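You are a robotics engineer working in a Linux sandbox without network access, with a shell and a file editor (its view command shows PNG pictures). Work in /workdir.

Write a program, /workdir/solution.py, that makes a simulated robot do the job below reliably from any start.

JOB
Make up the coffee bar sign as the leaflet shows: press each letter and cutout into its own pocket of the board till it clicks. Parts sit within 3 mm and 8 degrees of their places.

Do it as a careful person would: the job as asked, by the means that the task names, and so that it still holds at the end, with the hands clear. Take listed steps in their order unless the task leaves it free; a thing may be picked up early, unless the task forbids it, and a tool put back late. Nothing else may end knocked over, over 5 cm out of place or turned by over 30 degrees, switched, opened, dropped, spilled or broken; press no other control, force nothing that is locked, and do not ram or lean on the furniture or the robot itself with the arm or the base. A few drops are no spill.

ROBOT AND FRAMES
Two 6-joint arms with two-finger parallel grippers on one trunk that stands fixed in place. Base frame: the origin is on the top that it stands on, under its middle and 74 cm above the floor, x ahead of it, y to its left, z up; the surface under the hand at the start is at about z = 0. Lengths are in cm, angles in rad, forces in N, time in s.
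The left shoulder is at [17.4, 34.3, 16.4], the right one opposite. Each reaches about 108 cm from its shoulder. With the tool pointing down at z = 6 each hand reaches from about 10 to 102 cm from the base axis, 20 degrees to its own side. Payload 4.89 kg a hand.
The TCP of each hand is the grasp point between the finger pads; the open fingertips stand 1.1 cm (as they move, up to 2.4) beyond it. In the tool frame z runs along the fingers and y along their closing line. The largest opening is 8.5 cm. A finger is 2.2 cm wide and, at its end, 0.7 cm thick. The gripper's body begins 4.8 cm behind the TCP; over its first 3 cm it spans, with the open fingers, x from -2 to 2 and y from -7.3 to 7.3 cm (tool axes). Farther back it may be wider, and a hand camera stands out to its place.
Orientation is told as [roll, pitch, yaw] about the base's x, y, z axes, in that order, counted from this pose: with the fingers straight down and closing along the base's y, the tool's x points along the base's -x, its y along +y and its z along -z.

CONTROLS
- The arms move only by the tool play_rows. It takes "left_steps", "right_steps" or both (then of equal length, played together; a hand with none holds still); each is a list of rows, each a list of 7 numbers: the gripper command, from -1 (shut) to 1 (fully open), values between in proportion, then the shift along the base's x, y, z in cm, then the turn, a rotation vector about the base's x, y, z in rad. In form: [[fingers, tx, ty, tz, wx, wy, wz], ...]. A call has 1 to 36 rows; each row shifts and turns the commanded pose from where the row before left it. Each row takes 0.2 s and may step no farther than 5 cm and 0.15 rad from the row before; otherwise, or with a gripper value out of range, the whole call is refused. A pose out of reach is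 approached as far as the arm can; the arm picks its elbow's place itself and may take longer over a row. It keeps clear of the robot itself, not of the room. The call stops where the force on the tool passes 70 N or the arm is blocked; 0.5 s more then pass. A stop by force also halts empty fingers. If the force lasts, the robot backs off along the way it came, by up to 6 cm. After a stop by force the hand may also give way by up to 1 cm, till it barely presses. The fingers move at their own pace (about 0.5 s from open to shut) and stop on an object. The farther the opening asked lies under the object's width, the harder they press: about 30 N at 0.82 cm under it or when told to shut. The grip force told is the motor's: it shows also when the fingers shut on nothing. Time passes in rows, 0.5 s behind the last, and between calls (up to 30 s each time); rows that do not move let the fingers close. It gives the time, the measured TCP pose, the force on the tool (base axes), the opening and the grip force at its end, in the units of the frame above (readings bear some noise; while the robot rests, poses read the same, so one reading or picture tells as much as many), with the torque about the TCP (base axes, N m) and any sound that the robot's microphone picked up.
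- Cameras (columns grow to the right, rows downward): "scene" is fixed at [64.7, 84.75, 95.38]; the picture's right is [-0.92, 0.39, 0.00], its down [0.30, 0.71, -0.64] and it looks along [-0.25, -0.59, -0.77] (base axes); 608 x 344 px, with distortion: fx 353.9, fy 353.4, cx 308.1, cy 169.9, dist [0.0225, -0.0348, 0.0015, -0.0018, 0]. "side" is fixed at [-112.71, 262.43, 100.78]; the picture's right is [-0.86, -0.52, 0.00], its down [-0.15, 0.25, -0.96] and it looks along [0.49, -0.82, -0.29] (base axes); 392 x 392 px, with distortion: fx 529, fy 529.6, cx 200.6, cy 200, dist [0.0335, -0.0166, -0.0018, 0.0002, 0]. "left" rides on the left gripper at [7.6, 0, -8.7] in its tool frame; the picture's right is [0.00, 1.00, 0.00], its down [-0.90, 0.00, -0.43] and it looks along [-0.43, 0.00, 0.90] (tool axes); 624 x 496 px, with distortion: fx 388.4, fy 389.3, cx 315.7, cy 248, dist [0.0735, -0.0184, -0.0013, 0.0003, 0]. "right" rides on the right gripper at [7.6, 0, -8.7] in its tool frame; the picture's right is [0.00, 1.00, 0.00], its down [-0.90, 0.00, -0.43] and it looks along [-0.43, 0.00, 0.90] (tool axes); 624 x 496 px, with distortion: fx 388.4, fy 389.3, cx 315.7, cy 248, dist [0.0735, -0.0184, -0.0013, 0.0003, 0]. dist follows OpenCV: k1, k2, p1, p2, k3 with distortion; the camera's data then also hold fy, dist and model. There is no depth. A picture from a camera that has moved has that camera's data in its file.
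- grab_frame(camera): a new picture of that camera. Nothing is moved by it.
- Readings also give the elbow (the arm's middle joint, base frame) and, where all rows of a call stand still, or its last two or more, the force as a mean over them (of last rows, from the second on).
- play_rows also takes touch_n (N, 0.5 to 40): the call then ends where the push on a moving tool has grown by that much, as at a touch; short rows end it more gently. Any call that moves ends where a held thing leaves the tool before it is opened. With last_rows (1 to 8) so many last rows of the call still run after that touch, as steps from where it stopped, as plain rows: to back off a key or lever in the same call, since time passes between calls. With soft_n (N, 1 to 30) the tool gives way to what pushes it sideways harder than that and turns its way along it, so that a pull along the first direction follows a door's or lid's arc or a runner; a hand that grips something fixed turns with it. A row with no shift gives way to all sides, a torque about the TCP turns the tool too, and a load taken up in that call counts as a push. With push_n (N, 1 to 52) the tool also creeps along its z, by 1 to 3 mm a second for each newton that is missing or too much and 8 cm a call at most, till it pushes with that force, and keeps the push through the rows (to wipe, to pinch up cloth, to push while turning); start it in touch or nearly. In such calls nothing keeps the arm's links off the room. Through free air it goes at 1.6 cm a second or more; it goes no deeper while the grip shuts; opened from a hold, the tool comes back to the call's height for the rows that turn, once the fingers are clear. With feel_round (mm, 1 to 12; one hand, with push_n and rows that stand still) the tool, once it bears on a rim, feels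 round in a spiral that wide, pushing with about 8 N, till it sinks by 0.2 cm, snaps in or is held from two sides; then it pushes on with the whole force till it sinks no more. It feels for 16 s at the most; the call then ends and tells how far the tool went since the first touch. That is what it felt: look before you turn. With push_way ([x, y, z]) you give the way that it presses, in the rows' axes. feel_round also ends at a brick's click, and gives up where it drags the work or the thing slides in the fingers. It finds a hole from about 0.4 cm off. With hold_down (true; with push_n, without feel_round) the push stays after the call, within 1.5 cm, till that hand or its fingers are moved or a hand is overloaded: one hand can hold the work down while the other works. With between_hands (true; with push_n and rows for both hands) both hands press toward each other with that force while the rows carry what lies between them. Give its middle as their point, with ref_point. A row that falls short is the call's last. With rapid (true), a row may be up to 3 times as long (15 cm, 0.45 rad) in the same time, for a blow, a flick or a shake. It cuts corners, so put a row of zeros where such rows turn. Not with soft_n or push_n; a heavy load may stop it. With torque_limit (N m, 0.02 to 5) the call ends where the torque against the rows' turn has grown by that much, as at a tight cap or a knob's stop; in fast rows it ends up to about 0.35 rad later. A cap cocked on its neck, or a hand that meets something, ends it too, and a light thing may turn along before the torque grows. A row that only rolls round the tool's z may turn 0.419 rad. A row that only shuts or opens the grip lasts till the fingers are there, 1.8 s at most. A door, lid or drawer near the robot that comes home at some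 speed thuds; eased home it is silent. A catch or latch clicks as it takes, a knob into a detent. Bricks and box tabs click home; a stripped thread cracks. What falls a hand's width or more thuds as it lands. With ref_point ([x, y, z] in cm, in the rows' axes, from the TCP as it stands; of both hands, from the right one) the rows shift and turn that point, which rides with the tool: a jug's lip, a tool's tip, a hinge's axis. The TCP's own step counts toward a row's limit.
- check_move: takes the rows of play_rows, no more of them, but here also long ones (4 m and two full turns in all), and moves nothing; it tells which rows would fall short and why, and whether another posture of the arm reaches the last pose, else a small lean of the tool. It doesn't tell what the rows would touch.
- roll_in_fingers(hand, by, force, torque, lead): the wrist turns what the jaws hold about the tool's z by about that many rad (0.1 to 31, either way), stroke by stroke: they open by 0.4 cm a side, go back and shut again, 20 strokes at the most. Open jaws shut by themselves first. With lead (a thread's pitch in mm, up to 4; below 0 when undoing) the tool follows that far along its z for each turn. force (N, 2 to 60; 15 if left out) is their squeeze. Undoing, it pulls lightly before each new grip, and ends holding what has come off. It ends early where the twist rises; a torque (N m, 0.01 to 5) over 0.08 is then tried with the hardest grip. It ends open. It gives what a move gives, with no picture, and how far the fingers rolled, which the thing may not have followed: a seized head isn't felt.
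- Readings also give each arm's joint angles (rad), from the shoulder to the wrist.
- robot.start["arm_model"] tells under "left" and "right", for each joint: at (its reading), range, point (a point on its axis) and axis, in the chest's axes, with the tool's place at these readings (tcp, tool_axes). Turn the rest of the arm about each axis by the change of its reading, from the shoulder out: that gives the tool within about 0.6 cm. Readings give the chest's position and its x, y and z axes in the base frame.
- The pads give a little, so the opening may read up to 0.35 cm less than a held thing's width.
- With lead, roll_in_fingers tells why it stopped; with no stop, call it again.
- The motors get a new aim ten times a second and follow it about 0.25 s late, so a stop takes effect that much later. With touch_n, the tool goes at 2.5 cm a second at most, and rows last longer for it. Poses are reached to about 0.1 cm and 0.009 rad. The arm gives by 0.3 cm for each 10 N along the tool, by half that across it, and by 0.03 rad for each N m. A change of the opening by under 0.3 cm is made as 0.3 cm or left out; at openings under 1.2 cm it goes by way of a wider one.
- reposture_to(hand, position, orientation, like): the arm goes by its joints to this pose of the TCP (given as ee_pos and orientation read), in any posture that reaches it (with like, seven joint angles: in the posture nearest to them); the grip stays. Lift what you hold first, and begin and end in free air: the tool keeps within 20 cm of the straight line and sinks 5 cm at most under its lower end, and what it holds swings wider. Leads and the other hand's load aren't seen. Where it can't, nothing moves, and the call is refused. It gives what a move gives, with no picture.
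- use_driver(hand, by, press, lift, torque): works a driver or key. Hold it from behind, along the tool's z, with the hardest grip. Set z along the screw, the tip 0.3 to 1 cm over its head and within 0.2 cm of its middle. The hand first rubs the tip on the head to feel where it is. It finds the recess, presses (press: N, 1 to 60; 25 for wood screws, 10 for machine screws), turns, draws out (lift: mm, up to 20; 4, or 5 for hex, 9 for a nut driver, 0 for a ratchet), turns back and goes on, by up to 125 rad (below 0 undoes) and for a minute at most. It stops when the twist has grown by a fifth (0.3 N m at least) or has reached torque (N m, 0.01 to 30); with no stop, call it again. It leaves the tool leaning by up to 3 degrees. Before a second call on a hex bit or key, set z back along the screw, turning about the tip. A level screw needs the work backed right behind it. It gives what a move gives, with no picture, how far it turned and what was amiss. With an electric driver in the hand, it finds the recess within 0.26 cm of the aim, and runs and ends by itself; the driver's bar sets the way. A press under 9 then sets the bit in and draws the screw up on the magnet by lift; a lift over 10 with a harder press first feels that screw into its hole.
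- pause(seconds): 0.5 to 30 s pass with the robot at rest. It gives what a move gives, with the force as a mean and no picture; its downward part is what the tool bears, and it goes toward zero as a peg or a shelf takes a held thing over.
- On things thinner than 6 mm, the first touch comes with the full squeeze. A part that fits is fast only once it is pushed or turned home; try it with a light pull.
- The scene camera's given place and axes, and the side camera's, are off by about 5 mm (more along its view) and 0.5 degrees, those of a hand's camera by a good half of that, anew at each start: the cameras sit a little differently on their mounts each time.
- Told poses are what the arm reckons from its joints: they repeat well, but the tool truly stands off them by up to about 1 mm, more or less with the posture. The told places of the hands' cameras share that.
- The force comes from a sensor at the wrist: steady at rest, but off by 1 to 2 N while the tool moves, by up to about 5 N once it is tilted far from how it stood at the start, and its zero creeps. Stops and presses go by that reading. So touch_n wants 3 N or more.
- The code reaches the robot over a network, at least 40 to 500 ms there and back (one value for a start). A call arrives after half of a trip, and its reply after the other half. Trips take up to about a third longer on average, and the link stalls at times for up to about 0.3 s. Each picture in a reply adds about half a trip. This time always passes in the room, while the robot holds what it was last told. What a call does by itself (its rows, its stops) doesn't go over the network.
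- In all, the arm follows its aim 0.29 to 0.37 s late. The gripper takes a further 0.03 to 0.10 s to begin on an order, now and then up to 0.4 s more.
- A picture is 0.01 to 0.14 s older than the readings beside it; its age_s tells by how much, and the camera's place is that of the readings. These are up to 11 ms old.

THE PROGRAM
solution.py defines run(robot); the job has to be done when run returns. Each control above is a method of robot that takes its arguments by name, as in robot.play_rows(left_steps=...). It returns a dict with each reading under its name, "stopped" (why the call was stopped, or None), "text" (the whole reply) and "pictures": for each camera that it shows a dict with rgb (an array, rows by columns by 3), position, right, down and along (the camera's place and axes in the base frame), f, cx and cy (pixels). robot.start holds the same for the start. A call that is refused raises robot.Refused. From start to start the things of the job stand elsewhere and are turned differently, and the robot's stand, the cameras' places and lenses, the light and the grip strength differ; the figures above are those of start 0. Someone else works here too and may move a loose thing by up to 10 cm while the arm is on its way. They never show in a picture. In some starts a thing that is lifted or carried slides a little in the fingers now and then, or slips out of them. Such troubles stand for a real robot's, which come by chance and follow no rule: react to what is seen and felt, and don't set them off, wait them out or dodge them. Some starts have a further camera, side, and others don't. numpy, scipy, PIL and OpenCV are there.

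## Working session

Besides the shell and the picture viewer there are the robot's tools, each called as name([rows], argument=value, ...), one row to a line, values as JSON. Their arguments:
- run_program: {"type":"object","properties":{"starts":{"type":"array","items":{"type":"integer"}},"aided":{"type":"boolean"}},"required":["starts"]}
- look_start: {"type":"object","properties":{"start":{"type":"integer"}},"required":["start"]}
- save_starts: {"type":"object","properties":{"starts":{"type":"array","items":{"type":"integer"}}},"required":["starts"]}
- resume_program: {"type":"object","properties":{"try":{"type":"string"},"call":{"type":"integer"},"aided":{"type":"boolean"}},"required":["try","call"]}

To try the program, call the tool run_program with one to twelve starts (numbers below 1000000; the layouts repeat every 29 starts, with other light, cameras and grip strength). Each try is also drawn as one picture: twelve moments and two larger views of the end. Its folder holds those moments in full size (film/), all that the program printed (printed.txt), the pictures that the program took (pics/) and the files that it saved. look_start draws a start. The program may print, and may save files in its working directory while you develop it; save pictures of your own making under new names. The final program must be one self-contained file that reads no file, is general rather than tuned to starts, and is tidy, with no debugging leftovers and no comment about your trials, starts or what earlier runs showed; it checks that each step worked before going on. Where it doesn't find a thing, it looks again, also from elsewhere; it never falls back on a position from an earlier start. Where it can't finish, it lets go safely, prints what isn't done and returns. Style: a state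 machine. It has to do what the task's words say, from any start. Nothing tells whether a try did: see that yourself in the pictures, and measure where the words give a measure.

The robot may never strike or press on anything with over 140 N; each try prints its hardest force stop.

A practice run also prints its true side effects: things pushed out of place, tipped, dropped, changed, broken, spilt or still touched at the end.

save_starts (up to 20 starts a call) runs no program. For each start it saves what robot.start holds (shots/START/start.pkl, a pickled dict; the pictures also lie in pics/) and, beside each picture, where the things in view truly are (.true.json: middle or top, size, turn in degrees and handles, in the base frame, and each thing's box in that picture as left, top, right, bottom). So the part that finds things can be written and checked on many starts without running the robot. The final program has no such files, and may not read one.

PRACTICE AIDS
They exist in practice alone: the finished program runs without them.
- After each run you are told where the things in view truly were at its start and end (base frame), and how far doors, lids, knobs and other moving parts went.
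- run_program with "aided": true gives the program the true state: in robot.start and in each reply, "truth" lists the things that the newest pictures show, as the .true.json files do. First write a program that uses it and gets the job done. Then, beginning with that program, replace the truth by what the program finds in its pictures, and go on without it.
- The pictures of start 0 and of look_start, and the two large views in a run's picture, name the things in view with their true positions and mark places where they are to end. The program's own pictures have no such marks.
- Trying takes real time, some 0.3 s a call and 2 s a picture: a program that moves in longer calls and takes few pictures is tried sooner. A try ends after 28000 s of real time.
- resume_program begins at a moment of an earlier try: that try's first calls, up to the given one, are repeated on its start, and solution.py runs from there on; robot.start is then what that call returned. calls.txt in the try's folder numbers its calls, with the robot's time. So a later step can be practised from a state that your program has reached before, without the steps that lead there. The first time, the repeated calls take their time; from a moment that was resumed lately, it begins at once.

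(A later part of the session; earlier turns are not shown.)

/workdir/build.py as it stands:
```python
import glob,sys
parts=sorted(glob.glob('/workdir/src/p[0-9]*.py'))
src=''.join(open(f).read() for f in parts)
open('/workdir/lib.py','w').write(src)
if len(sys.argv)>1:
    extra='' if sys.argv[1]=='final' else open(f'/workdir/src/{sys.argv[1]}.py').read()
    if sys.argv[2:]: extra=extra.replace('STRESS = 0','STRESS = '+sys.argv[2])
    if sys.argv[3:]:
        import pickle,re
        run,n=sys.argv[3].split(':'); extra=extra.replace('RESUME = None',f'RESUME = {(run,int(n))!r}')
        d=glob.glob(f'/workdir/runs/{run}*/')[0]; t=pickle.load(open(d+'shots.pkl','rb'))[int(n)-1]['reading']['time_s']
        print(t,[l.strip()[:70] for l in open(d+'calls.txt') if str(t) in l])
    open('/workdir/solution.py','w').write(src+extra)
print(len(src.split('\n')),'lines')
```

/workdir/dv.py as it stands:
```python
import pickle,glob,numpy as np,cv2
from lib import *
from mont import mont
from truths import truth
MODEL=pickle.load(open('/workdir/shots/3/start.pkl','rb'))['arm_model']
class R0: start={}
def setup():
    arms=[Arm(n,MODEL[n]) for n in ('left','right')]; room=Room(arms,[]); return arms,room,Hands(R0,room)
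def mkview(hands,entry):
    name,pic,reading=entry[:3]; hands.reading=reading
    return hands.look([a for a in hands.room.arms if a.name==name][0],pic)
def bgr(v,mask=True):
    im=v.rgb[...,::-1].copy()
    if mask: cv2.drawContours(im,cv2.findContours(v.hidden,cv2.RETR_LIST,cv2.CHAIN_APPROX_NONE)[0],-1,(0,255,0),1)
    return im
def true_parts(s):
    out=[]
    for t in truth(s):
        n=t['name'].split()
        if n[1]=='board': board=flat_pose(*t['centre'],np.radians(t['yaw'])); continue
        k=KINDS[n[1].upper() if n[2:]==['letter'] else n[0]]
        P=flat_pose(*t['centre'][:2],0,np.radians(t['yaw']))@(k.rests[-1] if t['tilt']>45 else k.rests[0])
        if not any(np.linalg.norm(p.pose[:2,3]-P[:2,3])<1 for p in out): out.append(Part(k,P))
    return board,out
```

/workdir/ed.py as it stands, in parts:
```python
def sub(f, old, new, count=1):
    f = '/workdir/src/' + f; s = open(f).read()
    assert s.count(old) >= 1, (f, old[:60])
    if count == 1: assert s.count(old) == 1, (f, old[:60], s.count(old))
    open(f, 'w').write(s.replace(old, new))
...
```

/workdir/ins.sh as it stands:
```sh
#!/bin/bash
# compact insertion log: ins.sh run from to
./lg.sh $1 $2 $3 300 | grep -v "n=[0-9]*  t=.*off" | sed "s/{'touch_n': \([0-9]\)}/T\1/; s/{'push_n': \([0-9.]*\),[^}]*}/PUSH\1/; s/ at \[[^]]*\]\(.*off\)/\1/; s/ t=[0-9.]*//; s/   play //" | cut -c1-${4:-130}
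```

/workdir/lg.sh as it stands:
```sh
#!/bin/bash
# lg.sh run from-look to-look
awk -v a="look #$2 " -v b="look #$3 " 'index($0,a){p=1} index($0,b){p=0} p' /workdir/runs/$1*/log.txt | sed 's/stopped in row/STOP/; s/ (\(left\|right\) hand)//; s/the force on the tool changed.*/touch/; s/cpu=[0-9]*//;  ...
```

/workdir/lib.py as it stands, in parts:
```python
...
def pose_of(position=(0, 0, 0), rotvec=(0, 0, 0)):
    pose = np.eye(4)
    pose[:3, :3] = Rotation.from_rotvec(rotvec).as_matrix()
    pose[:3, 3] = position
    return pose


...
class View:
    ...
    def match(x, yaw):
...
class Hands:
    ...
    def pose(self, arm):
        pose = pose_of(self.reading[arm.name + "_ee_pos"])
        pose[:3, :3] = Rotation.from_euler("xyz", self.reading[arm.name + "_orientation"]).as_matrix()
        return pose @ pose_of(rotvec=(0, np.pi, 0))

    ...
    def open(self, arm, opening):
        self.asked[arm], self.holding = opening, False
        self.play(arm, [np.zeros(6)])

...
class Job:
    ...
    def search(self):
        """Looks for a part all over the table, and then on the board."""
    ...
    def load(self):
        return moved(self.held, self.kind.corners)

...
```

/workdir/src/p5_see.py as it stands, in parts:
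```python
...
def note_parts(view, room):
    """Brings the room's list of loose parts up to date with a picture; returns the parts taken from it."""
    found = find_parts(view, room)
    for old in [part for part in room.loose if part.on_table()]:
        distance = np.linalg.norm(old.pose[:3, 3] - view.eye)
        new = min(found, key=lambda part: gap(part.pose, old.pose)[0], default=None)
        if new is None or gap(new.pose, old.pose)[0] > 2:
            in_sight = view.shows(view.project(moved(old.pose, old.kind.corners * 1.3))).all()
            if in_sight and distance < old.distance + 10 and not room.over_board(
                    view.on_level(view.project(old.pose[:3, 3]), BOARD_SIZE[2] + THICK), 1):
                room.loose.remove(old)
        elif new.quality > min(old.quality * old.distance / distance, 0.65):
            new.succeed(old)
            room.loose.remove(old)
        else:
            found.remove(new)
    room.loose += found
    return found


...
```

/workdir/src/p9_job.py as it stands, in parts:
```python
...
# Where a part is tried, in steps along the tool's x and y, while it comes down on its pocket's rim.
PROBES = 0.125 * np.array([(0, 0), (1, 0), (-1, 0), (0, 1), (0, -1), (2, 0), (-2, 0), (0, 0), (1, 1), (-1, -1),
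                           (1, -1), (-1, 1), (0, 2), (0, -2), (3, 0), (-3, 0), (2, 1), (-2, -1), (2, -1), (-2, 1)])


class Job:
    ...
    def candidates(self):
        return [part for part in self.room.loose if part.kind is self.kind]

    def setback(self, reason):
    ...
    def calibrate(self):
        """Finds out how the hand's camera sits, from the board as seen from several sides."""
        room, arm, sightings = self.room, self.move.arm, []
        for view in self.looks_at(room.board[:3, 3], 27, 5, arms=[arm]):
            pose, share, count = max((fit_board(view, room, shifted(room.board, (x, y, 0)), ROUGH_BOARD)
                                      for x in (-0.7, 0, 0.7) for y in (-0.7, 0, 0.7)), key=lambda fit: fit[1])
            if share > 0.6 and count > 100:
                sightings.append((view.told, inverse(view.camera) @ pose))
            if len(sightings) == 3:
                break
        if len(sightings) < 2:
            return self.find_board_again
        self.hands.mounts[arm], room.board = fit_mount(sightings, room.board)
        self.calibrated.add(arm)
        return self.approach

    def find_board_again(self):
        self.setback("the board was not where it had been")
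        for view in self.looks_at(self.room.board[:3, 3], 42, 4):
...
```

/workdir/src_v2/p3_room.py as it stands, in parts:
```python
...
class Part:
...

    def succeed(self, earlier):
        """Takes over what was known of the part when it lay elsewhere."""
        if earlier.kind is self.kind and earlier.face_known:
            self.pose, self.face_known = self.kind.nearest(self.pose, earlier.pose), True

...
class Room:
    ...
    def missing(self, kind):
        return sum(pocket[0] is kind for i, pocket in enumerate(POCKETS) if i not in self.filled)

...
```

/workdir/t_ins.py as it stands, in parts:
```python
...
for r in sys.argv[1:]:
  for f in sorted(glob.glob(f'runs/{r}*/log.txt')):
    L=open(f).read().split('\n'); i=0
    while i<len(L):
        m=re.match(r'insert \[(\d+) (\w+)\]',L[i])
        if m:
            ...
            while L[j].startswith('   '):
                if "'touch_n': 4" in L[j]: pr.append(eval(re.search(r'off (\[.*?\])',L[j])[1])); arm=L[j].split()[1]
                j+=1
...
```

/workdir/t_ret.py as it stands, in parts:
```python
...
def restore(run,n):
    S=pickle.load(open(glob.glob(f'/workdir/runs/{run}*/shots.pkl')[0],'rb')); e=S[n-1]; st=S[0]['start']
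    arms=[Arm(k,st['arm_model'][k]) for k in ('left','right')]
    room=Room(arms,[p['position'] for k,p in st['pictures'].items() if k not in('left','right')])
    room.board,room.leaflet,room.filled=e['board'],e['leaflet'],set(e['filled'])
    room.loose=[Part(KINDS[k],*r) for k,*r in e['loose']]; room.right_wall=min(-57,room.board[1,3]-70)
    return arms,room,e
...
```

```bash
cd /workdir && ./lg.sh 022_start188 65 114 150 | grep -v "fit_board\|^   play . n=[0-9]*  t=\|choose" | head -130
```

```text
   look #65 right
      is_seated 9 True
press_home [9 saucer] 
   play r n=17 {'touch_n': 4} t=423.8 at [31.33,-1.5,5.66] F=[-0.3,1.0,0.3] op=0.0 STOP 17: touch
   play r n=6 {'push_n': 40.0,'push_way': [0,0,-1]} t=425.7 at [31.33,-1.49,5.62] F=[-5.5,-7.4,39.3] op=0.0  
!!! SETBACK saucer the part did not click
approach [9 saucer] 
take [9 saucer]  w=1.2 op=2.6 pocket=None tilt=0
   play l n=15 {'touch_n': 6} t=441.5 at [31.31,-1.56,4.81] F=[-1.2,0.0,0.3] op=2.61  
lift_stray [9 saucer] 
   play l n=15 {'touch_n': 8} t=446.4 at [31.28,-1.53,6.24] F=[-1.1,0.8,-0.8] op=1.2  
carry [9 saucer] 
set_down [9 saucer] 
   play l n=23 {'touch_n': 4} t=454.0 at [18.01,-1.4,3.49] F=[-0.9,0.8,0.9] op=1.2 STOP 23: touch
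approach [9 saucer] 
look_below [9 saucer] 
   look #66 left
      note_parts saucer:0.89@[18.0,-1.3]z[-0.0,0.0,-1.0,1.0]
approach [9 saucer] 
take [9 saucer]  w=5.6 op=7.4 pocket=None tilt=45
   play l n=16 {'touch_n': 6} t=465.0 at [19.75,-1.33,2.3] F=[-1.3,-0.2,0.3] op=7.41  
   look #67 left
      near fit [0.014,-0.08,-0.011,-0.001,0.001,-0.001] 0.80 71
   look #68 left
      near fit [-0.066,0.06,-0.011,0.0,0.004,-0.004] 0.76 62
carry [9 saucer] 
set_down [9 saucer] 
   play l n=22 {'touch_n': 4} t=477.5 at [18.0,-5.97,2.41] F=[-2.8,-0.6,1.5] op=5.61 STOP 21: touch
approach [9 saucer] 
look_below [9 saucer] 
   look #69 left
      note_parts bean:0.66@[29.2,44.5] saucer:0.79@[18.0,-7.2]z[0.0,1.0,-0.0,0.6] saucer:0.62@[36.9,42.1]
approach [9 saucer] 
look_below [9 saucer] 
   look #70 left
      note_parts bean:0.74@[29.2,43.7] cup:0.85@[37.6,41.5]
approach [9 saucer] 
locate [9 saucer] 
   look #71 left
      note_parts bean:0.82@[29.1,43.8] cup:0.73@[37.6,41.5]
      stray_place None
   look #72 left
      note_parts bean:0.88@[29.5,43.8] cup:0.81@[37.9,41.5]
      stray_place None
   look #73 left
   look #74 left
   look #75 left
   look #76 left
      stray_place None
approach [9 saucer] 
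look_below [9 saucer] 
   look #77 left
      note_parts bean:0.72@[29.3,44.5] saucer:0.70@[18.0,-7.3]z[0.0,1.0,0.0,0.6] saucer:0.61@[36.8,42.7]
approach [9 saucer] 
look_below [9 saucer] 
   look #78 left
      note_parts bean:0.75@[29.2,43.8] cup:0.82@[37.7,41.5]
approach [9 saucer] 
locate [9 saucer] 
   look #79 left
      note_parts bean:0.82@[29.1,43.8] cup:0.77@[37.6,41.5]
      stray_place None
   look #80 left
      note_parts bean:0.94@[29.5,43.8] cup:0.82@[37.9,41.5]
      stray_place None
   look #81 left
   look #82 left
   look #83 left
   look #84 left
      stray_place None
approach [9 saucer] 
look_below [9 saucer] 
   look #85 left
      note_parts bean:0.65@[29.1,44.7] saucer:0.76@[18.0,-7.2]z[0.0,1.0,-0.0,0.6] saucer:0.71@[36.3,42.4]
approach [9 saucer] 
!!! SETBACK saucer the part could not be made out
approach [9 saucer] 
locate [9 saucer] 
   look #86 left
      note_parts bean:0.82@[29.2,43.8] cup:0.87@[37.7,41.5]
      stray_place [37.95,41.55,2.6]
   look #87 left
   look #88 left
   look #89 left
   look #90 left
      stray_place [38.25,41.45,2.6]
      find_stray q=0.32 [37.29,40.77,1.21] tilt 88 yaw -46 table=False seat=False true []
approach [9 saucer] 
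take [9 saucer]  w=1.9 op=3.3 pocket=None tilt=2
   play l n=15 {'touch_n': 6} t=587.0 at [37.48,40.88,4.3] F=[-1.2,0.5,1.9] op=3.33 STOP 15: touch
!!! SETBACK saucer the fingers met something on the way down
approach [9 saucer] 
locate [9 saucer] 
   look #91 left
      note_parts bean:0.80@[29.1,43.8] cup:0.88@[37.7,41.5]
      stray_place [37.99,41.67,2.6]
   look #92 left
   look #93 left
   look #94 left
   look #95 left
      stray_place [38.29,41.37,2.6]
      find_stray q=0.30 [37.3,40.88,1.28] tilt 90 yaw 132 table=False seat=False true []
approach [9 saucer] 
look_below [9 saucer] 
   look #96 left
      note_parts bean:0.69@[29.3,44.4] saucer:0.77@[18.0,-7.2]z[0.0,1.0,-0.0,0.6] saucer:0.70@[36.1,42.3]
approach [9 saucer] 
look_below [9 saucer] 
   look #97 left
      note_parts bean:0.74@[29.2,43.8] cup:0.85@[37.7,41.6]
approach [9 saucer] 
locate [9 saucer] 
   look #98 left
      note_parts bean:0.83@[29.2,43.8] cup:0.82@[37.7,41.5]
      stray_place None
   look #99 left
      note_parts bean:0.85@[29.5,43.8] cup:0.84@[37.9,41.5]
      stray_place None
   look #100 left
   look #101 left
   look #102 left
   look #103 left
      stray_place None
approach [9 saucer] 
look_below [9 saucer] 
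   look #104 left
      note_parts bean:0.69@[29.3,44.3] saucer:0.78@[18.0,-7.3]z[0.0,1.0,-0.0,0.6] saucer:0.64@[36.9,42.3]
approach [9 saucer] 
look_below [9 saucer] 
   look #105 left
```

```bash
cd /workdir && cat > t_bias.py <<'E'
import sys,re,glob,collections,pickle,numpy as np
from lib import *
rows=[]
for r in sys.argv[1:]:
  for f in sorted(glob.glob(f'runs/{r}*/log.txt')):
    L=open(f).read().split('\n'); S=pickle.load(open(f.replace('log.txt','shots.pkl'),'rb')); n=None
    for i,l in enumerate(L):
        m=re.match(r'   look #(\d+)',l)
        if m: n=int(m[1])
        m=re.match(r'insert \[(\d+) (\w+)\]',l)
        if m:
            j=i+1; pr=[]
            while L[j].startswith('   '):
                if "'touch_n': 4" in L[j]: pr.append(eval(re.search(r'off (\[.*?\])',L[j])[1]))
                j+=1
            if not L[j].startswith('press'): continue
            k=j+1; fin=None
            while L[k].startswith('   '):
                o=re.search(r'off (\[.*?\])',L[k])
                if o: fin=eval(o[1]); F=eval(re.search(r'F=(\[.*?\])',L[k])[1])
                k+=1
            e=S[n-1]; rd=e['reading']; R=Rotation.from_euler('xyz',rd[e['arm']+'_orientation']).as_matrix()@pose_of(rotvec=(0,np.pi,0))[:3,:3]
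            rows.append(dict(run=f.split('/')[1],kind=m[2],pocket=int(m[1]),arm=e['arm'],R=R,B=e['board'][:3,:3],pr=np.array(pr),fin=np.array(fin),F=np.array(F)))
pickle.dump(rows,open('/tmp/bias.pkl','wb'))
for r in rows:
    if len(r['pr'])>1 and r['kind']!='cup' or r['kind']=='cup' and len(r['pr'])>1:
        t=lambda p:(p[:3]*(1,1,0)@r['R'])[:2].round(2).tolist(); b=lambda p:(p[:3]@r['B'])[:2].round(2).tolist()
        print(r['run'][4:],r['kind'],r['pocket'],r['arm'][0],len(r['pr']),'tool fail',t(r['pr'][0]),'ok',t(r['pr'][-1]),' board fail',b(r['pr'][0]),'ok',b(r['pr'][-1]))
by=collections.defaultdict(list)
for r in rows: by[r['pocket']].append(r)
for p in sorted(by):
    d=np.array([(r['fin'][:3]-r['pr'][-1][:3])@r['B'] for r in by[p]])[:,:2]
    print(p,by[p][0]['kind'],len(d),d.mean(0).round(3),d.std(0).round(3))
d=np.array([((r['fin'][:3]-r['pr'][-1][:3])*(1,1,0))@r['R'] for r in rows if len(r['pr'])==1]); print(d.mean(0),d.std(0))
E
python t_bias.py 019 021 022
```

```text
start145 O 1 l 3 tool fail [-0.06, -0.05] ok [-0.09, 0.06]  board fail [-0.06, 0.05] ok [-0.09, -0.06]
start145 steam 12 l 4 tool fail [-0.09, 0.03] ok [-0.01, 0.12]  board fail [0.09, 0.03] ok [0.02, 0.11]
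start156 O 1 l 3 tool fail [-0.02, -0.01] ok [-0.1, 0.06]  board fail [0.02, -0.01] ok [0.1, 0.06]
start156 R 8 r 3 tool fail [-0.02, -0.03] ok [-0.09, 0.04]  board fail [-0.02, 0.03] ok [-0.09, -0.04]
start176 O 1 r 8 tool fail [0.03, 0.02] ok [0.01, 0.0]  board fail [-0.03, 0.02] ok [-0.01, 0.0]
start176 E 5 l 3 tool fail [0.0, -0.06] ok [-0.06, 0.0]  board fail [0.0, 0.06] ok [-0.06, -0.0]
start178 B 6 l 3 tool fail [0.04, -0.03] ok [-0.08, 0.05]  board fail [0.04, 0.03] ok [-0.08, -0.05]
start178 R 8 l 3 tool fail [-0.02, 0.0] ok [-0.08, -0.04]  board fail [-0.02, -0.0] ok [-0.08, 0.04]
start178 bean 14 l 2 tool fail [0.0, 0.01] ok [0.1, -0.02]  board fail [-0.01, 0.01] ok [-0.07, -0.07]
start181 B 6 l 3 tool fail [0.03, -0.0] ok [-0.12, 0.02]  board fail [0.03, 0.0] ok [-0.12, -0.02]
start181 cup 10 l 3 tool fail [0.06, 0.03] ok [-0.13, 0.04]  board fail [0.02, 0.06] ok [0.05, -0.13]
start177 cup 10 l 3 tool fail [-0.0, 0.0] ok [-0.12, 0.01]  board fail [0.0, -0.0] ok [0.02, -0.12]
start177 steam 13 l 4 tool fail [0.05, 0.0] ok [0.02, 0.14]  board fail [-0.05, 0.01] ok [-0.01, 0.14]
start182 C 0 l 8 tool fail [0.03, 0.03] ok [-0.04, -0.03]  board fail [-0.03, 0.03] ok [0.04, -0.03]
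start182 B 6 r 3 tool fail [-0.0, -0.06] ok [-0.14, 0.01]  board fail [0.0, -0.06] ok [0.14, 0.01]
start182 R 8 r 3 tool fail [0.01, 0.02] ok [-0.11, 0.01]  board fail [-0.01, 0.02] ok [0.11, 0.01]
start182 saucer 9 r 3 tool fail [-0.02, -0.02] ok [-0.16, -0.03]  board fail [0.02, -0.02] ok [0.16, -0.03]
start183 F 2 l 3 tool fail [0.01, 0.07] ok [-0.09, 0.04]  board fail [-0.01, 0.07] ok [0.09, 0.04]
start183 E 4 l 3 tool fail [0.01, -0.03] ok [-0.12, -0.04]  board fail [0.01, 0.04] ok [-0.12, 0.03]
start186 F 3 r 6 tool fail [0.02, 0.04] ok [0.29, 0.02]  board fail [0.02, -0.04] ok [0.29, -0.02]
start187 steam 12 l 4 tool fail [0.06, -0.05] ok [0.02, 0.09]  board fail [0.07, 0.04] ok [0.01, -0.09]
start188 steam 12 l 8 tool fail [0.02, 0.02] ok [-0.01, 0.03]  board fail [-0.02, 0.02] ok [0.02, 0.03]
0 C 15 [-0.003 -0.007] [0.025 0.022]
1 O 15 [-0.02  -0.004] [0.024 0.021]
2 F 15 [-0.007 -0.004] [0.024 0.025]
3 F 15 [-0.013  0.011] [0.033 0.031]
4 E 15 [-0.002 -0.002] [0.022 0.03 ]
5 E 15 [ 0.006 -0.006] [0.027 0.024]
6 B 15 [-0.007 -0.015] [0.028 0.02 ]
7 A 15 [-0.007 -0.006] [0.024 0.019]
8 R 15 [-0.025 -0.01 ] [0.027 0.023]
9 saucer 20 [ 0.007 -0.006] [0.019 0.02 ]
10 cup 15 [0.009 0.01 ] [0.036 0.032]
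11 steam 15 [ 0.004 -0.015] [0.048 0.022]
12 steam 15 [0.003 0.001] [0.042 0.022]
13 steam 14 [ 0.005 -0.006] [0.032 0.022]
14 bean 15 [-0.011 -0.024] [0.031 0.029]
15 bean 15 [ 0.008 -0.008] [0.038 0.025]
[-1.00928819e-02 -4.58966163e-04 -1.00035515e-05] [0.03165647 0.02579004 0.00096708]
```

```bash
cd /workdir && python - <<'E'
from ed import *
sub('p5_see.py','''        elif new.quality > min(old.quality * old.distance / distance, 0.65):
''','''        elif new.trust() > min(old.trust(), 0.8):
''')
sub('p3_room.py','''    def succeed(self, earlier):''','''    def trust(self):
        return self.quality * 30 / self.distance

    def succeed(self, earlier):''')
sub('p9_job.py','''        return [part for part in self.room.loose if part.kind is self.kind]
''','''        """The best seen of the parts that suit the pocket, no more than are missing."""
        parts = sorted((part for part in self.room.loose if part.kind is self.kind), key=lambda part: -part.trust())
        return parts[:self.room.missing(self.kind)]
''')
sub('p9_job.py','''                    return self.approach
                room.loose.remove(part)
''','''                    return self.approach
                if part.quality < 0.75 or sum(old.kind is part.kind for old in before) >= room.missing(part.kind):
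                    room.loose.remove(part)
''')
sub('p9_job.py','''PROBES = 0.125 * np.array([(0, 0), (1, 0), (-1, 0), (0, 1), (0, -1), (2, 0), (-2, 0), (0, 0), (1, 1), (-1, -1),
                           (1, -1), (-1, 1), (0, 2), (0, -2), (3, 0), (-3, 0), (2, 1), (-2, -1), (2, -1), (-2, 1)])
''','''PROBES = (-0.03, 0) + 0.12 * np.array([
    (0, 0), (-1, 0), (1, 0), (0, 1), (0, -1), (0, 0), (-2, 0), (2, 0), (-1, -1), (1, 1),
    (-1, 1), (1, -1), (0, 2), (0, -2), (-3, 0), (3, 0), (-2, -1), (2, 1), (-2, 1), (2, -1)])
''')
E
python build.py; ./ins.sh 022_start186 84 89 120 | grep -v "T4\|PUSH8" | head -40;  ./ins.sh 022_start186 86 87 120 | head -32
```

```text
2187 lines
   look #84 left
      near fit [0.008,0.052,-0.021,-0.003,-0.003,-0.014] 0.85 55
l n=1  at [38.81,54.82,3.21] F=[-0.6,0.4,1.7] op=3.63  
   look #85 left
      near fit [0.017,0.012,-0.017,-0.002,-0.003,-0.013] 0.77 46
carry [11 steam] 
l n=3  at [38.77,54.76,7.76] F=[0.0,0.3,0.2] op=3.63  
l n=11  at [25.88,15.22,7.64] F=[0.0,0.3,0.5] op=3.63  
align [11 steam] 
   look #86 left
      fit_held [-0.014,-0.003,-0.002,0.001,-0.014,-0.003]
      fit_board [0.077,0.002,0.005,0.0,0.0,-0.002] 0.90 323
insert [11 steam] 
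l n=5 T6 F=[-0.3,0.7,0.6] op=3.63 off [0.008,0.001,1.437,0.001,0.005,-0.005]  
withdraw [11 steam] 
!!! SETBACK steam the part did not go into its pocket
l n=2  at [26.0,15.03,7.74] F=[-0.3,0.4,0.4] op=3.63  
align [11 steam] 
   look #87 left
      fit_held [-0.002,-0.006,-0.007,0.002,-0.009,0.001]
      fit_board [-0.02,-0.001,0.024,-0.0,0.001,0.0] 0.91 325
insert [11 steam] 
l n=5 T6 F=[-0.1,0.4,1.1] op=3.63 off [0.022,-0.021,1.416,-0.002,-0.008,0.006]  
press [11 steam] 
l n=6 PUSH22.0 F=[-3.8,1.1,19.9] op=3.63 off [0.012,-0.031,-0.104,-0.002,-0.008,0.006]  snap
release [11 steam] 
l n=1  at [25.91,15.16,4.44] F=[0.3,0.7,0.7] op=4.44  
l n=2  at [25.92,15.21,6.68] F=[0.0,0.4,0.3] op=4.44  
choose [11 steam] 
approach [12 steam] 
l n=11  at [52.48,-17.29,10.23] F=[-0.5,0.0,0.3] op=5.43  
look_below [12 steam] 
   look #88 left
      note_parts steam:0.87@[52.5,-17.3] steam:0.83@[46.2,-27.6]
approach [12 steam] 
take [12 steam]  w=3.62 op=5.4 pocket=12 tilt=0
l n=16 T6 at [52.6,-17.31,3.26] F=[-0.1,0.2,1.0] op=5.43  
   look #86 left
      fit_held [-0.014,-0.003,-0.002,0.001,-0.014,-0.003]
      fit_board [0.077,0.002,0.005,0.0,0.0,-0.002] 0.90 323
insert [11 steam] 
l n=5 T6 F=[-0.3,0.7,0.6] op=3.63 off [0.008,0.001,1.437,0.001,0.005,-0.005]  
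l n=14 T4 F=[-0.1,0.0,1.4] op=3.63 off [-0.012,-0.009,0.487,0.001,0.005,-0.005] STOP 10: touch
l n=12 T4 F=[-0.5,0.3,0.7] op=3.63 off [-0.012,0.161,0.487,0.002,0.003,0.006] STOP 7: touch
l n=12 T4 F=[0.0,0.0,1.4] op=3.63 off [0.058,-0.149,0.477,-0.003,-0.002,-0.003] STOP 8: touch
l n=12 T4 F=[0.0,0.0,1.3] op=3.63 off [0.098,0.021,0.367,-0.003,-0.002,-0.004] STOP 8: touch
l n=6 PUSH8.0 F=[-1.6,0.4,6.7] op=3.63 off [0.088,-0.009,0.337,-0.003,-0.006,-0.003]  
l n=9 T4 F=[0.0,0.2,1.8] op=3.63 off [-0.142,0.041,0.457,0.003,0.006,0.006] STOP 5: touch
l n=12 T4 F=[0.1,0.5,1.0] op=3.63 off [-0.022,0.261,0.457,0.004,-0.003,-0.001] STOP 8: touch
l n=12 T4 F=[-0.2,0.0,1.6] op=3.63 off [0.018,-0.269,0.467,-0.006,0.002,-0.001] STOP 8: touch
l n=12 T4 F=[-0.1,0.0,1.2] op=3.63 off [-0.062,0.021,0.467,0.002,0.003,-0.001] STOP 8: touch
l n=12 T4 F=[-0.3,-0.5,1.6] op=3.63 off [0.108,0.131,0.477,0.002,-0.006,-0.001] STOP 7: touch
l n=12 T4 F=[0.1,0.1,0.9] op=3.63 off [-0.142,-0.159,0.477,0.001,0.001,-0.001] STOP 8: touch
l n=12 T4 F=[-0.6,0.2,0.8] op=3.63 off [-0.142,0.121,0.457,0.001,0.001,-0.001] STOP 8: touch
l n=12 T4 F=[-0.3,0.4,0.8] op=3.63 off [0.158,-0.099,0.387,0.001,0.001,-0.001] STOP 8: touch
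l n=6 PUSH8.0 F=[-1.8,1.6,6.6] op=3.63 off [0.158,-0.089,0.377,0.001,0.001,-0.001]  
l n=9 T4 F=[-0.4,0.9,1.3] op=3.63 off [0.268,-0.049,0.457,0.001,0.001,-0.001] STOP 5: touch
l n=12 T4 F=[-0.3,0.6,1.5] op=3.63 off [-0.282,0.031,0.477,0.001,0.001,0.008] STOP 8: touch
l n=12 T4 F=[-0.6,0.1,1.3] op=3.63 off [0.028,0.371,0.467,-0.001,-0.001,-0.001] STOP 8: touch
l n=12 T4 F=[-0.2,0.4,1.0] op=3.63 off [0.018,-0.359,0.467,-0.001,-0.001,-0.001] STOP 8: touch
l n=12 T4 F=[-0.1,0.0,0.8] op=3.63 off [0.068,0.251,0.487,-0.002,-0.001,-0.001] STOP 8: touch
l n=12 T4 F=[0.4,0.6,1.8] op=3.63 off [-0.092,-0.289,0.477,-0.002,-0.001,-0.001] STOP 8: touch
l n=12 T4 F=[-0.3,0.3,1.2] op=3.63 off [-0.122,0.211,0.467,-0.001,-0.0,-0.001] STOP 8: touch
l n=12 T4 F=[-0.6,0.0,1.3] op=3.63 off [0.118,-0.209,0.467,-0.001,-0.0,-0.001] STOP 8: touch
withdraw [11 steam] 
!!! SETBACK steam the part did not go into its pocket
l n=2  at [26.0,15.03,7.74] F=[-0.3,0.4,0.4] op=3.63  
align [11 steam] 
```

```bash
cd /workdir && python build.py dev_log
```

```text
2187 lines
```

run_program(starts=[189,190,191,192,193,194,195])

```text
start 189: the program ran to its end; ended at 1069 s after 592 calls; force stops 0; side effects: none; picture: runs/023_start189/film.png
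truly, at the start (base frame, cm): sign board middle [31.1, 20.5, 0.9], turned -165.0 degrees; cream c letter middle [22.4, 47.4, 1.0], turned 3.0 degrees; cream o letter middle [29.8, -14.0, 1.0], turned -145.0 degrees; cream f letter middle [35.4, -29.6, 1.0], turned -61.0 degrees; cream f letter middle [16.0, 58.2, 1.0], turned -34.0 degrees; cream e letter middle [37.5, 41.8, 1.0], turned 179.0 degrees; cream e letter middle [41.9, 61.2, 1.0], turned 126.0 degrees; yellow b letter middle [44.8, -10.6, 1.0], turned 89.0 degrees; yellow a letter middle [23.7, -4.5, 1.0], turned 47.0 degrees; yellow r letter middle [23.4, -21.6, 1.0], turned -11.0 degrees; cup cutout middle [30.0, 44.9, 1.0], turned 98.0 degrees; saucer cutout middle [40.5, 50.2, 0.6], turned -141.0 degrees; steam cutout middle [12.4, -1.2, 1.0], turned 31.0 degrees; steam cutout middle [42.5, -2.5, 1.0], turned -2.0 degrees; steam cutout middle [43.1, 38.6, 1.0], turned 86.0 degrees; bean cutout middle [43.6, 43.1, 1.0], turned 93.0 degrees
truly, at the end (base frame, cm): sign board middle [31.2, 20.4, 0.9], turned -165.0 degrees; cream c letter middle [44.2, 16.5, 2.3], turned -164.0 degrees; cream o letter middle [39.8, 15.3, 2.3], turned -165.0 degrees; cream f letter middle [35.3, 14.1, 2.3], turned -165.0 degrees; cream f letter middle [30.9, 12.8, 2.3], turned -165.0 degrees; cream e letter middle [26.5, 11.6, 2.3], turned -165.0 degrees; cream e letter middle [22.0, 10.4, 2.3], turned -165.0 degrees; yellow b letter middle [42.2, 23.8, 2.3], turned -165.0 degrees; yellow a letter middle [37.7, 22.6, 2.3], turned -164.0 degrees; yellow r letter middle [33.3, 21.4, 2.3], turned -165.0 degrees; cup cutout middle [21.2, 23.7, 2.3], turned -165.0 degrees; saucer cutout middle [20.9, 27.0, 2.3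], turned -165.0 degrees; steam cutout middle [20.7, 17.5, 2.3], turned 15.0 degrees; steam cutout middle [25.9, 18.9, 2.3], turned 16.0 degrees; steam cutout middle [23.3, 18.2, 2.3], turned 15.0 degrees; bean cutout middle [38.9, 30.1, 2.3], turned 15.0 degrees
t=489 #59 saucer: the part did not click
t=657 #78 cup: the part slipped from the fingers
t=732 #86 cup: the part slipped from the fingers
t=760 #92 cup: the part did not go into its pocket
t=886 #106 steam: the part has turned in the fingers
16 of 16 parts are seated.
robot time 1068.6 pictures 131 cpu 61

start 190: the program ran to its end; ended at 647 s after 431 calls; force stops 0; side effects: none; picture: runs/023_start190/film.png
truly, at the start (base frame, cm): sign board middle [36.5, 9.0, 0.9], turned -89.0 degrees; cream c letter middle [45.6, 50.3, 1.0], turned 46.0 degrees; cream o letter middle [14.3, -30.7, 1.0], turned -149.0 degrees; cream f letter middle [10.1, 3.7, 1.0], turned 47.0 degrees; cream f letter middle [32.3, 32.1, 1.0], turned -69.0 degrees; cream e letter middle [21.0, 38.6, 1.0], turned 173.0 degrees; cream e letter middle [43.1, 58.3, 1.0], turned 175.0 degrees; yellow b letter middle [30.9, -25.2, 1.0], turned 24.0 degrees; yellow a letter middle [30.2, -12.4, 1.0], turned 108.0 degrees; yellow r letter middle [13.9, -22.1, 1.0], turned 148.0 degrees; cup cutout middle [43.6, 40.8, 1.0], turned 180.0 degrees; saucer cutout middle [40.5, 30.2, 0.6], turned -175.0 degrees; steam cutout middle [46.4, -10.7, 1.0], turned -95.0 degrees; steam cutout middle [45.3, -20.1, 1.0], turned 31.0 degrees; steam cutout middle [20.9, 18.7, 1.0], turned -44.0 degrees; bean cutout middle [22.5, 28.7, 1.0], turned 127.0 degrees
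truly, at the end (base frame, cm): sign board middle [36.7, 9.0, 0.9], turned -89.0 degrees; cream c letter middle [43.6, 20.6, 2.3], turned -88.0 degrees; cream o letter middle [43.7, 16.1, 2.3], turned 92.0 degrees; cream f letter middle [43.9, 6.9, 2.3], turned -89.0 degrees; cream f letter middle [43.8, 11.5, 2.3], turned -89.0 degrees; cream e letter middle [44.1, -2.3, 2.3], turned -89.0 degrees; cream e letter middle [44.0, 2.3, 2.3], turned -89.0 degrees; yellow b letter middle [36.0, 20.5, 2.3], turned -89.0 degrees; yellow a letter middle [36.1, 15.9, 2.3], turned -89.0 degrees; yellow r letter middle [36.2, 11.3, 2.3], turned -89.0 degrees; cup cutout middle [31.1, 0.0, 2.3], turned -89.0 degrees; saucer cutout middle [27.8, 0.6, 2.3], turned -89.0 degrees; steam cutout middle [36.8, 3.5, 2.3], turned -89.0 degrees; steam cutout middle [36.9, -1.9, 2.3], turned 91.0 degrees; bean cutout middle [29.3, 12.8, 2.3], turned 91.0 degrees; bean cutout middle [29.1, 18.8, 2.3], turned -88.0 degrees
16 of 16 parts are seated.
robot time 646.6 pictures 98 cpu 33

start 191: the program ran to its end; ended at 788 s after 443 calls; force stops 0; side effects: none; picture: runs/023_start191/film.png
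truly, at the start (base frame, cm): sign board middle [18.5, -0.6, 0.9], turned 92.0 degrees; cream c letter middle [37.1, 26.6, 1.0], turned -117.0 degrees; cream o letter middle [2.0, -27.7, 1.0], turned -155.0 degrees; cream f letter middle [57.7, -24.7, 1.0], turned -146.0 degrees; cream f letter middle [39.6, 19.3, 1.0], turned 120.0 degrees; cream e letter middle [36.9, 5.4, 1.0], turned 101.0 degrees; cream e letter middle [1.5, 14.1, 1.0], turned 34.0 degrees; yellow b letter middle [25.8, -22.7, 1.0], turned 121.0 degrees; yellow a letter middle [48.5, -51.7, 1.0], turned 84.0 degrees; yellow r letter middle [20.5, -34.7, 1.0], turned 173.0 degrees; cup cutout middle [26.1, 41.1, 1.0], turned 26.0 degrees; saucer cutout middle [19.3, 23.0, 0.6], turned -21.0 degrees; steam cutout middle [42.2, -46.6, 1.0], turned -91.0 degrees; steam cutout middle [26.2, -49.1, 1.0], turned 66.0 degrees; steam cutout middle [34.2, -2.9, 1.0], turned -42.0 degrees; bean cutout middle [8.8, 29.0, 1.0], turned 32.0 degrees
truly, at the end (base frame, cm): sign board middle [18.5, -0.5, 0.9], turned 92.0 degrees; cream c letter middle [11.7, -12.3, 2.3], turned 92.0 degrees; cream o letter middle [11.6, -7.7, 2.3], turned -88.0 degrees; cream f letter middle [11.2, 1.5, 2.3], turned 92.0 degrees; cream f letter middle [11.4, -3.1, 2.3], turned 92.0 degrees; cream e letter middle [11.0, 6.1, 2.3], turned 92.0 degrees; cream e letter middle [10.8, 10.7, 2.3], turned 92.0 degrees; yellow b letter middle [19.3, -12.0, 2.3], turned 92.0 degrees; yellow a letter middle [19.1, -7.4, 2.3], turned 92.0 degrees; yellow r letter middle [19.0, -2.8, 2.3], turned 92.0 degrees; cup cutout middle [23.9, 8.5, 2.3], turned 92.0 degrees; saucer cutout middle [27.2, 8.0, 2.3], turned 92.0 degrees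; steam cutout middle [18.2, 7.6, 2.3], turned -88.0 degrees; steam cutout middle [18.0, 10.3, 2.3], turned 92.0 degrees; steam cutout middle [18.3, 4.9, 2.3], turned -88.0 degrees; bean cutout middle [25.9, -4.3, 2.3], turned 92.0 degrees
t=627 #82 steam: the part slipped from the fingers
16 of 16 parts are seated.
robot time 787.5 pictures 103 cpu 38

start 192: the program ran to its end; ended at 770 s after 502 calls; force stops 0; side effects: none; picture: runs/023_start192/film.png
truly, at the start (base frame, cm): sign board middle [28.8, 5.4, 0.9], turned 174.0 degrees; cream c letter middle [51.6, 37.5, 1.0], turned -103.0 degrees; cream o letter middle [18.3, -29.4, 1.0], turned 176.0 degrees; cream f letter middle [21.3, -13.1, 1.0], turned 170.0 degrees; cream f letter middle [8.1, 29.1, 1.0], turned -88.0 degrees; cream e letter middle [49.9, 14.7, 1.0], turned 165.0 degrees; cream e letter middle [50.5, 47.1, 1.0], turned 129.0 degrees; yellow b letter middle [52.1, -9.7, 1.0], turned 24.0 degrees; yellow a letter middle [31.4, -35.7, 1.0], turned 103.0 degrees; yellow r letter middle [40.2, -29.4, 1.0], turned -124.0 degrees; cup cutout middle [30.4, 48.7, 1.0], turned -118.0 degrees; saucer cutout middle [56.2, 27.5, 0.6], turned 156.0 degrees; steam cutout middle [50.1, -25.4, 1.0], turned 159.0 degrees; steam cutout middle [28.5, -12.0, 1.0], turned -129.0 degrees; steam cutout middle [36.8, 33.8, 1.0], turned 129.0 degrees; bean cutout middle [41.8, 28.7, 1.0], turned -96.0 degrees
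truly, at the end (base frame, cm): sign board middle [29.0, 5.3, 0.9], turned 174.0 degrees; cream c letter middle [39.7, -3.0, 2.3], turned 175.0 degrees; cream o letter middle [35.1, -2.5, 2.3], turned 174.0 degrees; cream f letter middle [30.5, -2.1, 2.3], turned 174.0 degrees; cream f letter middle [26.0, -1.6, 2.3], turned 175.0 degrees; cream e letter middle [21.4, -1.1, 2.3], turned 175.0 degrees; cream e letter middle [16.8, -0.7, 2.3], turned 174.0 degrees; yellow b letter middle [40.4, 4.6, 2.3], turned 175.0 degrees; yellow a letter middle [35.9, 5.0, 2.3], turned 174.0 degrees; yellow r letter middle [31.3, 5.5, 2.3], turned 174.0 degrees; cup cutout middle [20.8, 12.0, 2.3], turned 174.0 degrees; saucer cutout middle [21.7, 15.2, 2.3], turned 174.0 degrees; steam cutout middle [18.1, 6.4, 2.3], turned 174.0 degrees; steam cutout middle [23.5, 5.9, 2.3], turned 174.0 degrees; steam cutout middle [20.8, 6.2, 2.3], turned -6.0 degrees; bean cutout middle [33.7, 12.2, 2.3], turned 173.0 degrees
t=487 #77 saucer: the part did not click
t=731 #110 bean: the part slipped from the fingers
16 of 16 parts are seated.
robot time 770.4 pictures 117 cpu 49

start 193: the program ran to its end; ended at 663 s after 402 calls; force stops 0; side effects: none; picture: runs/023_start193/film.png
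truly, at the start (base frame, cm): sign board middle [30.7, -4.4, 0.9], turned -90.0 degrees; cream c letter middle [22.2, 17.3, 1.0], turned 68.0 degrees; cream o letter middle [2.1, -9.8, 1.0], turned -23.0 degrees; cream f letter middle [18.9, -25.8, 1.0], turned 145.0 degrees; cream f letter middle [11.7, 12.5, 1.0], turned 104.0 degrees; cream e letter middle [33.6, 25.1, 1.0], turned -6.0 degrees; cream e letter middle [30.1, 32.5, 1.0], turned -68.0 degrees; yellow b letter middle [31.6, -31.1, 1.0], turned 7.0 degrees; yellow a letter middle [47.6, -17.9, 1.0], turned -18.0 degrees; yellow r letter middle [53.3, -40.6, 1.0], turned 117.0 degrees; cup cutout middle [36.8, 16.7, 1.0], turned -86.0 degrees; saucer cutout middle [29.2, 16.5, 0.6], turned 99.0 degrees; steam cutout middle [36.8, -55.5, 1.0], turned -48.0 degrees; steam cutout middle [27.6, -46.3, 1.0], turned 107.0 degrees; steam cutout middle [40.7, 36.0, 1.0], turned 12.0 degrees; bean cutout middle [53.3, 27.0, 1.0], turned -115.0 degrees
truly, at the end (base frame, cm): sign board middle [30.9, -4.3, 0.9], turned -91.0 degrees; cream c letter middle [38.2, 7.1, 2.3], turned -91.0 degrees; cream o letter middle [38.1, 2.5, 2.3], turned -90.0 degrees; cream f letter middle [38.0, -6.7, 2.3], turned -90.0 degrees; cream f letter middle [38.1, -2.1, 2.3], turned -90.0 degrees; cream e letter middle [38.0, -11.3, 2.3], turned -91.0 degrees; cream e letter middle [38.0, -15.9, 2.3], turned -91.0 degrees; yellow b letter middle [30.6, 7.2, 2.3], turned -91.0 degrees; yellow a letter middle [30.5, 2.6, 2.3], turned -91.0 degrees; yellow r letter middle [30.5, -2.0, 2.3], turned -91.0 degrees; cup cutout middle [25.0, -13.1, 2.3], turned -91.0 degrees; saucer cutout middle [21.7, -12.5, 2.3], turned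 -90.0 degrees; steam cutout middle [30.8, -12.5, 2.3], turned 89.0 degrees; steam cutout middle [30.8, -15.2, 2.3], turned 88.0 degrees; steam cutout middle [30.8, -9.8, 2.3], turned -91.0 degrees; bean cutout middle [23.6, -0.3, 2.3], turned -90.0 degrees
16 of 16 parts are seated.
robot time 662.8 pictures 89 cpu 30

start 194: the program ran to its end; ended at 859 s after 529 calls; force stops 0; side effects: none; picture: runs/023_start194/film.png
truly, at the start (base frame, cm): sign board middle [33.2, 6.6, 0.9], turned 90.0 degrees; cream c letter middle [43.8, 32.1, 1.0], turned 166.0 degrees; cream o letter middle [34.2, -35.4, 1.0], turned -168.0 degrees; cream f letter middle [31.0, -27.6, 1.0], turned 84.0 degrees; cream f letter middle [29.0, 37.9, 1.0], turned -121.0 degrees; cream e letter middle [30.4, 46.5, 1.0], turned 66.0 degrees; cream e letter middle [29.6, 29.9, 1.0], turned 55.0 degrees; yellow b letter middle [23.9, -35.3, 1.0], turned -28.0 degrees; yellow a letter middle [44.6, -36.0, 1.0], turned 91.0 degrees; yellow r letter middle [38.4, -24.3, 1.0], turned 126.0 degrees; cup cutout middle [58.5, 29.0, 1.0], turned 167.0 degrees; saucer cutout middle [38.5, 28.5, 0.6], turned 100.0 degrees; steam cutout middle [17.0, -32.6, 1.0], turned 57.0 degrees; steam cutout middle [51.8, 0.9, 1.0], turned -21.0 degrees; steam cutout middle [10.6, 13.5, 1.0], turned -34.0 degrees; bean cutout middle [20.6, 39.4, 1.0], turned -175.0 degrees
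truly, at the end (base frame, cm): sign board middle [33.2, 6.5, 0.9], turned 90.0 degrees; cream c letter middle [26.1, -5.0, 2.3], turned 91.0 degrees; cream o letter middle [26.1, -0.4, 2.3], turned -90.0 degrees; cream f letter middle [26.1, 4.2, 2.3], turned 90.0 degrees; cream f letter middle [26.0, 8.8, 2.3], turned 90.0 degrees; cream e letter middle [30.4, 46.5, 1.0], turned 66.0 degrees; cream e letter middle [26.0, 13.4, 2.3], turned 90.0 degrees; yellow b letter middle [33.7, -5.0, 2.3], turned 90.0 degrees; yellow a letter middle [33.7, -0.4, 2.3], turned 91.0 degrees; yellow r letter middle [33.7, 4.2, 2.3], turned 90.0 degrees; cup cutout middle [39.0, 15.3, 2.3], turned 91.0 degrees; saucer cutout middle [42.3, 14.7, 2.3], turned 90.0 degrees; steam cutout middle [33.2, 14.7, 2.3], turned 90.0 degrees; steam cutout middle [33.2, 17.4, 2.3], turned -89.0 degrees; steam cutout middle [33.2, 12.0, 2.3], turned -89.0 degrees; bean cutout middle [40.6, 2.5, 2.3], turned 91.0 degrees
t=271 #49 E: the part was not found
t=356 #66 E: the part was not found
t=436 #83 E: the part was not found
t=609 #109 steam: the part slipped from the fingers
Not done: the E of pocket 6; the part was not found.
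15 of 16 parts are seated.
robot time 858.7 pictures 148 cpu 64

start 195: the program ran to its end; ended at 585 s after 400 calls; force stops 0; side effects: none; picture: runs/023_start195/film.png
truly, at the start (base frame, cm): sign board middle [29.2, 1.7, 0.9], turned 176.0 degrees; cream c letter middle [22.7, 43.3, 1.0], turned -13.0 degrees; cream o letter middle [16.9, -23.3, 1.0], turned 118.0 degrees; cream f letter middle [26.9, -41.4, 1.0], turned 97.0 degrees; cream f letter middle [24.4, 30.8, 1.0], turned 123.0 degrees; cream e letter middle [49.9, 41.9, 1.0], turned 92.0 degrees; cream e letter middle [41.5, 38.0, 1.0], turned 95.0 degrees; yellow b letter middle [36.4, -33.6, 1.0], turned -165.0 degrees; yellow a letter middle [45.2, -37.8, 1.0], turned 61.0 degrees; yellow r letter middle [29.4, -33.9, 1.0], turned -166.0 degrees; cup cutout middle [37.9, 22.3, 1.0], turned -32.0 degrees; saucer cutout middle [50.1, 29.4, 0.6], turned -60.0 degrees; steam cutout middle [52.9, -21.4, 1.0], turned 71.0 degrees; steam cutout middle [51.8, -28.7, 1.0], turned 113.0 degrees; steam cutout middle [30.3, 17.9, 1.0], turned -148.0 degrees; bean cutout middle [14.9, 34.1, 1.0], turned -23.0 degrees
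truly, at the end (base frame, cm): sign board middle [29.2, 1.6, 0.9], turned 175.0 degrees; cream c letter middle [40.1, -6.5, 2.3], turned 176.0 degrees; cream o letter middle [35.5, -6.2, 2.3], turned 176.0 degrees; cream f letter middle [26.4, -5.4, 2.3], turned 175.0 degrees; cream f letter middle [31.0, -5.8, 2.3], turned 175.0 degrees; cream e letter middle [17.2, -4.7, 2.3], turned 175.0 degrees; cream e letter middle [21.8, -5.1, 2.3], turned 176.0 degrees; yellow b letter middle [40.7, 1.1, 2.3], turned 175.0 degrees; yellow a letter middle [36.1, 1.4, 2.3], turned 176.0 degrees; yellow r letter middle [31.6, 1.8, 2.3], turned 175.0 degrees; cup cutout middle [20.9, 8.0, 2.3], turned 176.0 degrees; saucer cutout middle [21.8, 11.3, 2.3], turned 176.0 degrees; steam cutout middle [18.4, 2.4, 2.3], turned -4.0 degrees; steam cutout middle [21.1, 2.2, 2.3], turned 176.0 degrees; steam cutout middle [23.7, 2.0, 2.3], turned 176.0 degrees; bean cutout middle [14.9, 34.1, 1.0], turned -23.0 degrees
t=558 #83 bean: no hand can bring the part to its pocket
t=563 #84 bean: no hand can bring the part to its pocket
t=564 #85 bean: no hand can bring the part to its pocket
t=566 #86 bean: no hand can bring the part to its pocket
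t=568 #87 bean: no hand can bring the part to its pocket
t=570 #88 bean: no hand can bring the part to its pocket
t=572 #89 bean: no hand can bring the part to its pocket
t=574 #90 bean: no hand can bring the part to its pocket
t=576 #91 bean: no hand can bring the part to its pocket
Not done: the bean of pocket 16; no hand can bring the part to its pocket.
15 of 16 parts are seated.
robot time 584.9 pictures 92 cpu 38
```

```bash
cd /workdir && cat sv.py; grep -n "note_parts" runs/023_start194/log.txt | grep -n "@\[\(29\|30\|31\)\.[0-9], 4[5-8]" | sed 's/.*\([A-Za-z]*:[0-9.]*@\[\(29\|30\|31\)\.[0-9], 4[5-8][^ ]*\).*/\1/' | head; ./lg.sh 023_start194 1 12 250 | grep "look #\|note_parts"; ./lg.sh 023_start194 28 50 200 | grep "look #\|note_parts\|^[a-z!]"
```

```text
from dv import *
import sys
_c={}
def shots(run):
    if run not in _c: _c[run]=pickle.load(open(glob.glob(f'/workdir/runs/{run}*/shots.pkl')[0],'rb'))
    return _c[run]
def load(run,n):
    e=shots(run)[n-1]; arms,room,hands=setup(); arm=[a for a in arms if a.name==e['arm']][0]
    room.board,room.leaflet,room.filled,room.fallen=e['board'],e['leaflet'],set(e['filled']),{KINDS[k] for k in e['fallen']}
    room.loose=[Part(KINDS[k],*r) for k,*r in e.get('loose',[])]
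    hands.mounts[arm]=e['mount']; hands.whites[arm]=e['white']
    class R: grab_frame=staticmethod(lambda camera: {**e['reading'],'pictures':{camera:{**e['pic'],'rgb':cv2.imdecode(e['pic']['rgb'],1)}}})
    if 'kind' not in e:
        sw={9:10,10:9}; e['pocket']=sw.get(e['pocket'],e['pocket']); e['kind']=1; e['filled']={sw.get(i,i) for i in e['filled']}; room.filled=set(e['filled'])
    hands.robot=R; hands.reading=e['reading']; v=hands.look(arm,e.get('subject',e['part'] if e['state'] in ('take','look_below') else None))
    return e,room,hands,arm,v
def draw(im,v,kind,pose,col=(255,0,255)):
    top=np.sign(moved(inverse(pose),v.eye)[2])
    for ring in kind.rings:
        for z in (top,-top)[:1+(abs(pose[2,2])<.5)]:
            cv2.polylines(im,[np.int32(v.project(moved(pose,lifted(ring,kind.half*z)))*16)],True,col,1,cv2.LINE_AA,4)
def label(im,t): cv2.putText(im,t,(5,18),0,.6,(0,255,255),2); return im
if __name__=='__main__':
    ims=[]
    for a in sys.argv[1:]:
        if ':' in a: run,a=a.split(':')
        e,room,hands,arm,v=load(run,int(a)); im=bgr(v,False)
        if e['held'] is not None: draw(im,v,POCKETS[e['pocket']][0],hands.pose(arm)@e['held'],(0,255,0))
        else:
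            for p in find_parts(v,room): draw(im,v,p.kind,p.pose); print(a,p.kind.name,round(p.quality,2),p.pose[:3,3].round(1),p.pose[2,:3].round(1))
        ims.append(label(im,f"{run[-3:]} #{a} {e['state']}"))
    M=mont(ims,3 if len(ims)!=4 else 2); s=min(1,1500/M.shape[1]); cv2.imwrite('v/see.png',cv2.resize(M,None,fx=s,fy=s,interpolation=cv2.INTER_AREA))
:0.82@[30.5, 46.5]
:0.55@[30.4, 46.5]
   look #1 right
   look #2 right
      note_parts steam:0.80@[10.7,13.5] steam:0.87@[51.4,0.7] bean:0.70@[17.4,-22.6] O:0.90@[33.8,-35.0] F:0.88@[30.8,-27.2] F:0.60@[29.6,29.6] A:0.79@[44.1,-35.6] R:0.87@[38.1,-24.0]
      note_parts steam:0.93@[51.6,1.1] C:0.40@[43.8,32.1] saucer:0.89@[38.6,28.6]z[0.0,1.0,-0.0,0.6] cup:0.81@[58.4,28.9]
   look #3 left
      note_parts bean:0.81@[20.7,39.3] E:0.82@[30.5,46.5] F:0.86@[29.1,37.8] E:0.90@[29.7,29.8] C:0.94@[43.9,32.0] saucer:0.80@[38.6,28.4]z[0.0,1.0,-0.0,0.6] cup:0.77@[58.7,28.8]
   look #4 left
      note_parts steam:0.84@[10.8,13.6] bean:0.86@[17.7,-22.8]
   look #5 right
      note_parts A:0.79@[44.7,-35.8]
   look #6 right
      note_parts steam:0.57@[17.3,-32.6] O:0.92@[34.2,-35.5] B:0.84@[24.1,-35.3]
   look #7 left
   look #8 left
   look #9 left
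   look #10 left
      note_parts C:0.92@[43.8,32.1] E:0.82@[29.6,29.8] F:0.87@[28.9,37.9] saucer:0.73@[38.4,28.5]z[0.0,1.0,-0.0,0.6]
   look #11 left
   look #28 right
insert [3 F] 
press [3 F] 
release [3 F] 
choose [3 F] 
approach [4 E] 
look_below [4 E] 
   look #29 right
      note_parts bean:0.70@[20.6,39.5] E:0.90@[29.6,29.9]
approach [4 E] 
take [4 E]  w=4.8 op=6.6 pocket=4 tilt=0
   look #30 right
   look #31 right
carry [4 E] 
align [4 E] 
   look #32 right
insert [4 E] 
press [4 E] 
release [4 E] 
choose [4 E] 
approach [5 E] 
search [5 E] 
   look #33 right
      note_parts 
   look #34 right
      note_parts steam:0.85@[16.9,-32.7]
   look #35 left
      note_parts cup:0.93@[58.5,29.0]
   look #36 left
      note_parts 
   look #37 right
      note_parts 
   look #38 right
      note_parts 
   look #39 left
      note_parts 
   look #40 left
      note_parts steam:0.91@[51.8,0.9]
   look #41 left
      note_parts 
   look #42 right
      note_parts steam:0.84@[10.7,13.4]
   look #43 right
      note_parts 
   look #44 right
      note_parts 
   look #45 left
      note_parts steam:0.89@[10.7,13.6]
   look #46 left
      note_parts steam:0.89@[51.8,0.9]
   look #47 left
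   look #48 left
   look #49 left
!!! SETBACK E the part was not found
choose [5 E] 
approach [5 E] 
search [5 E] 
```

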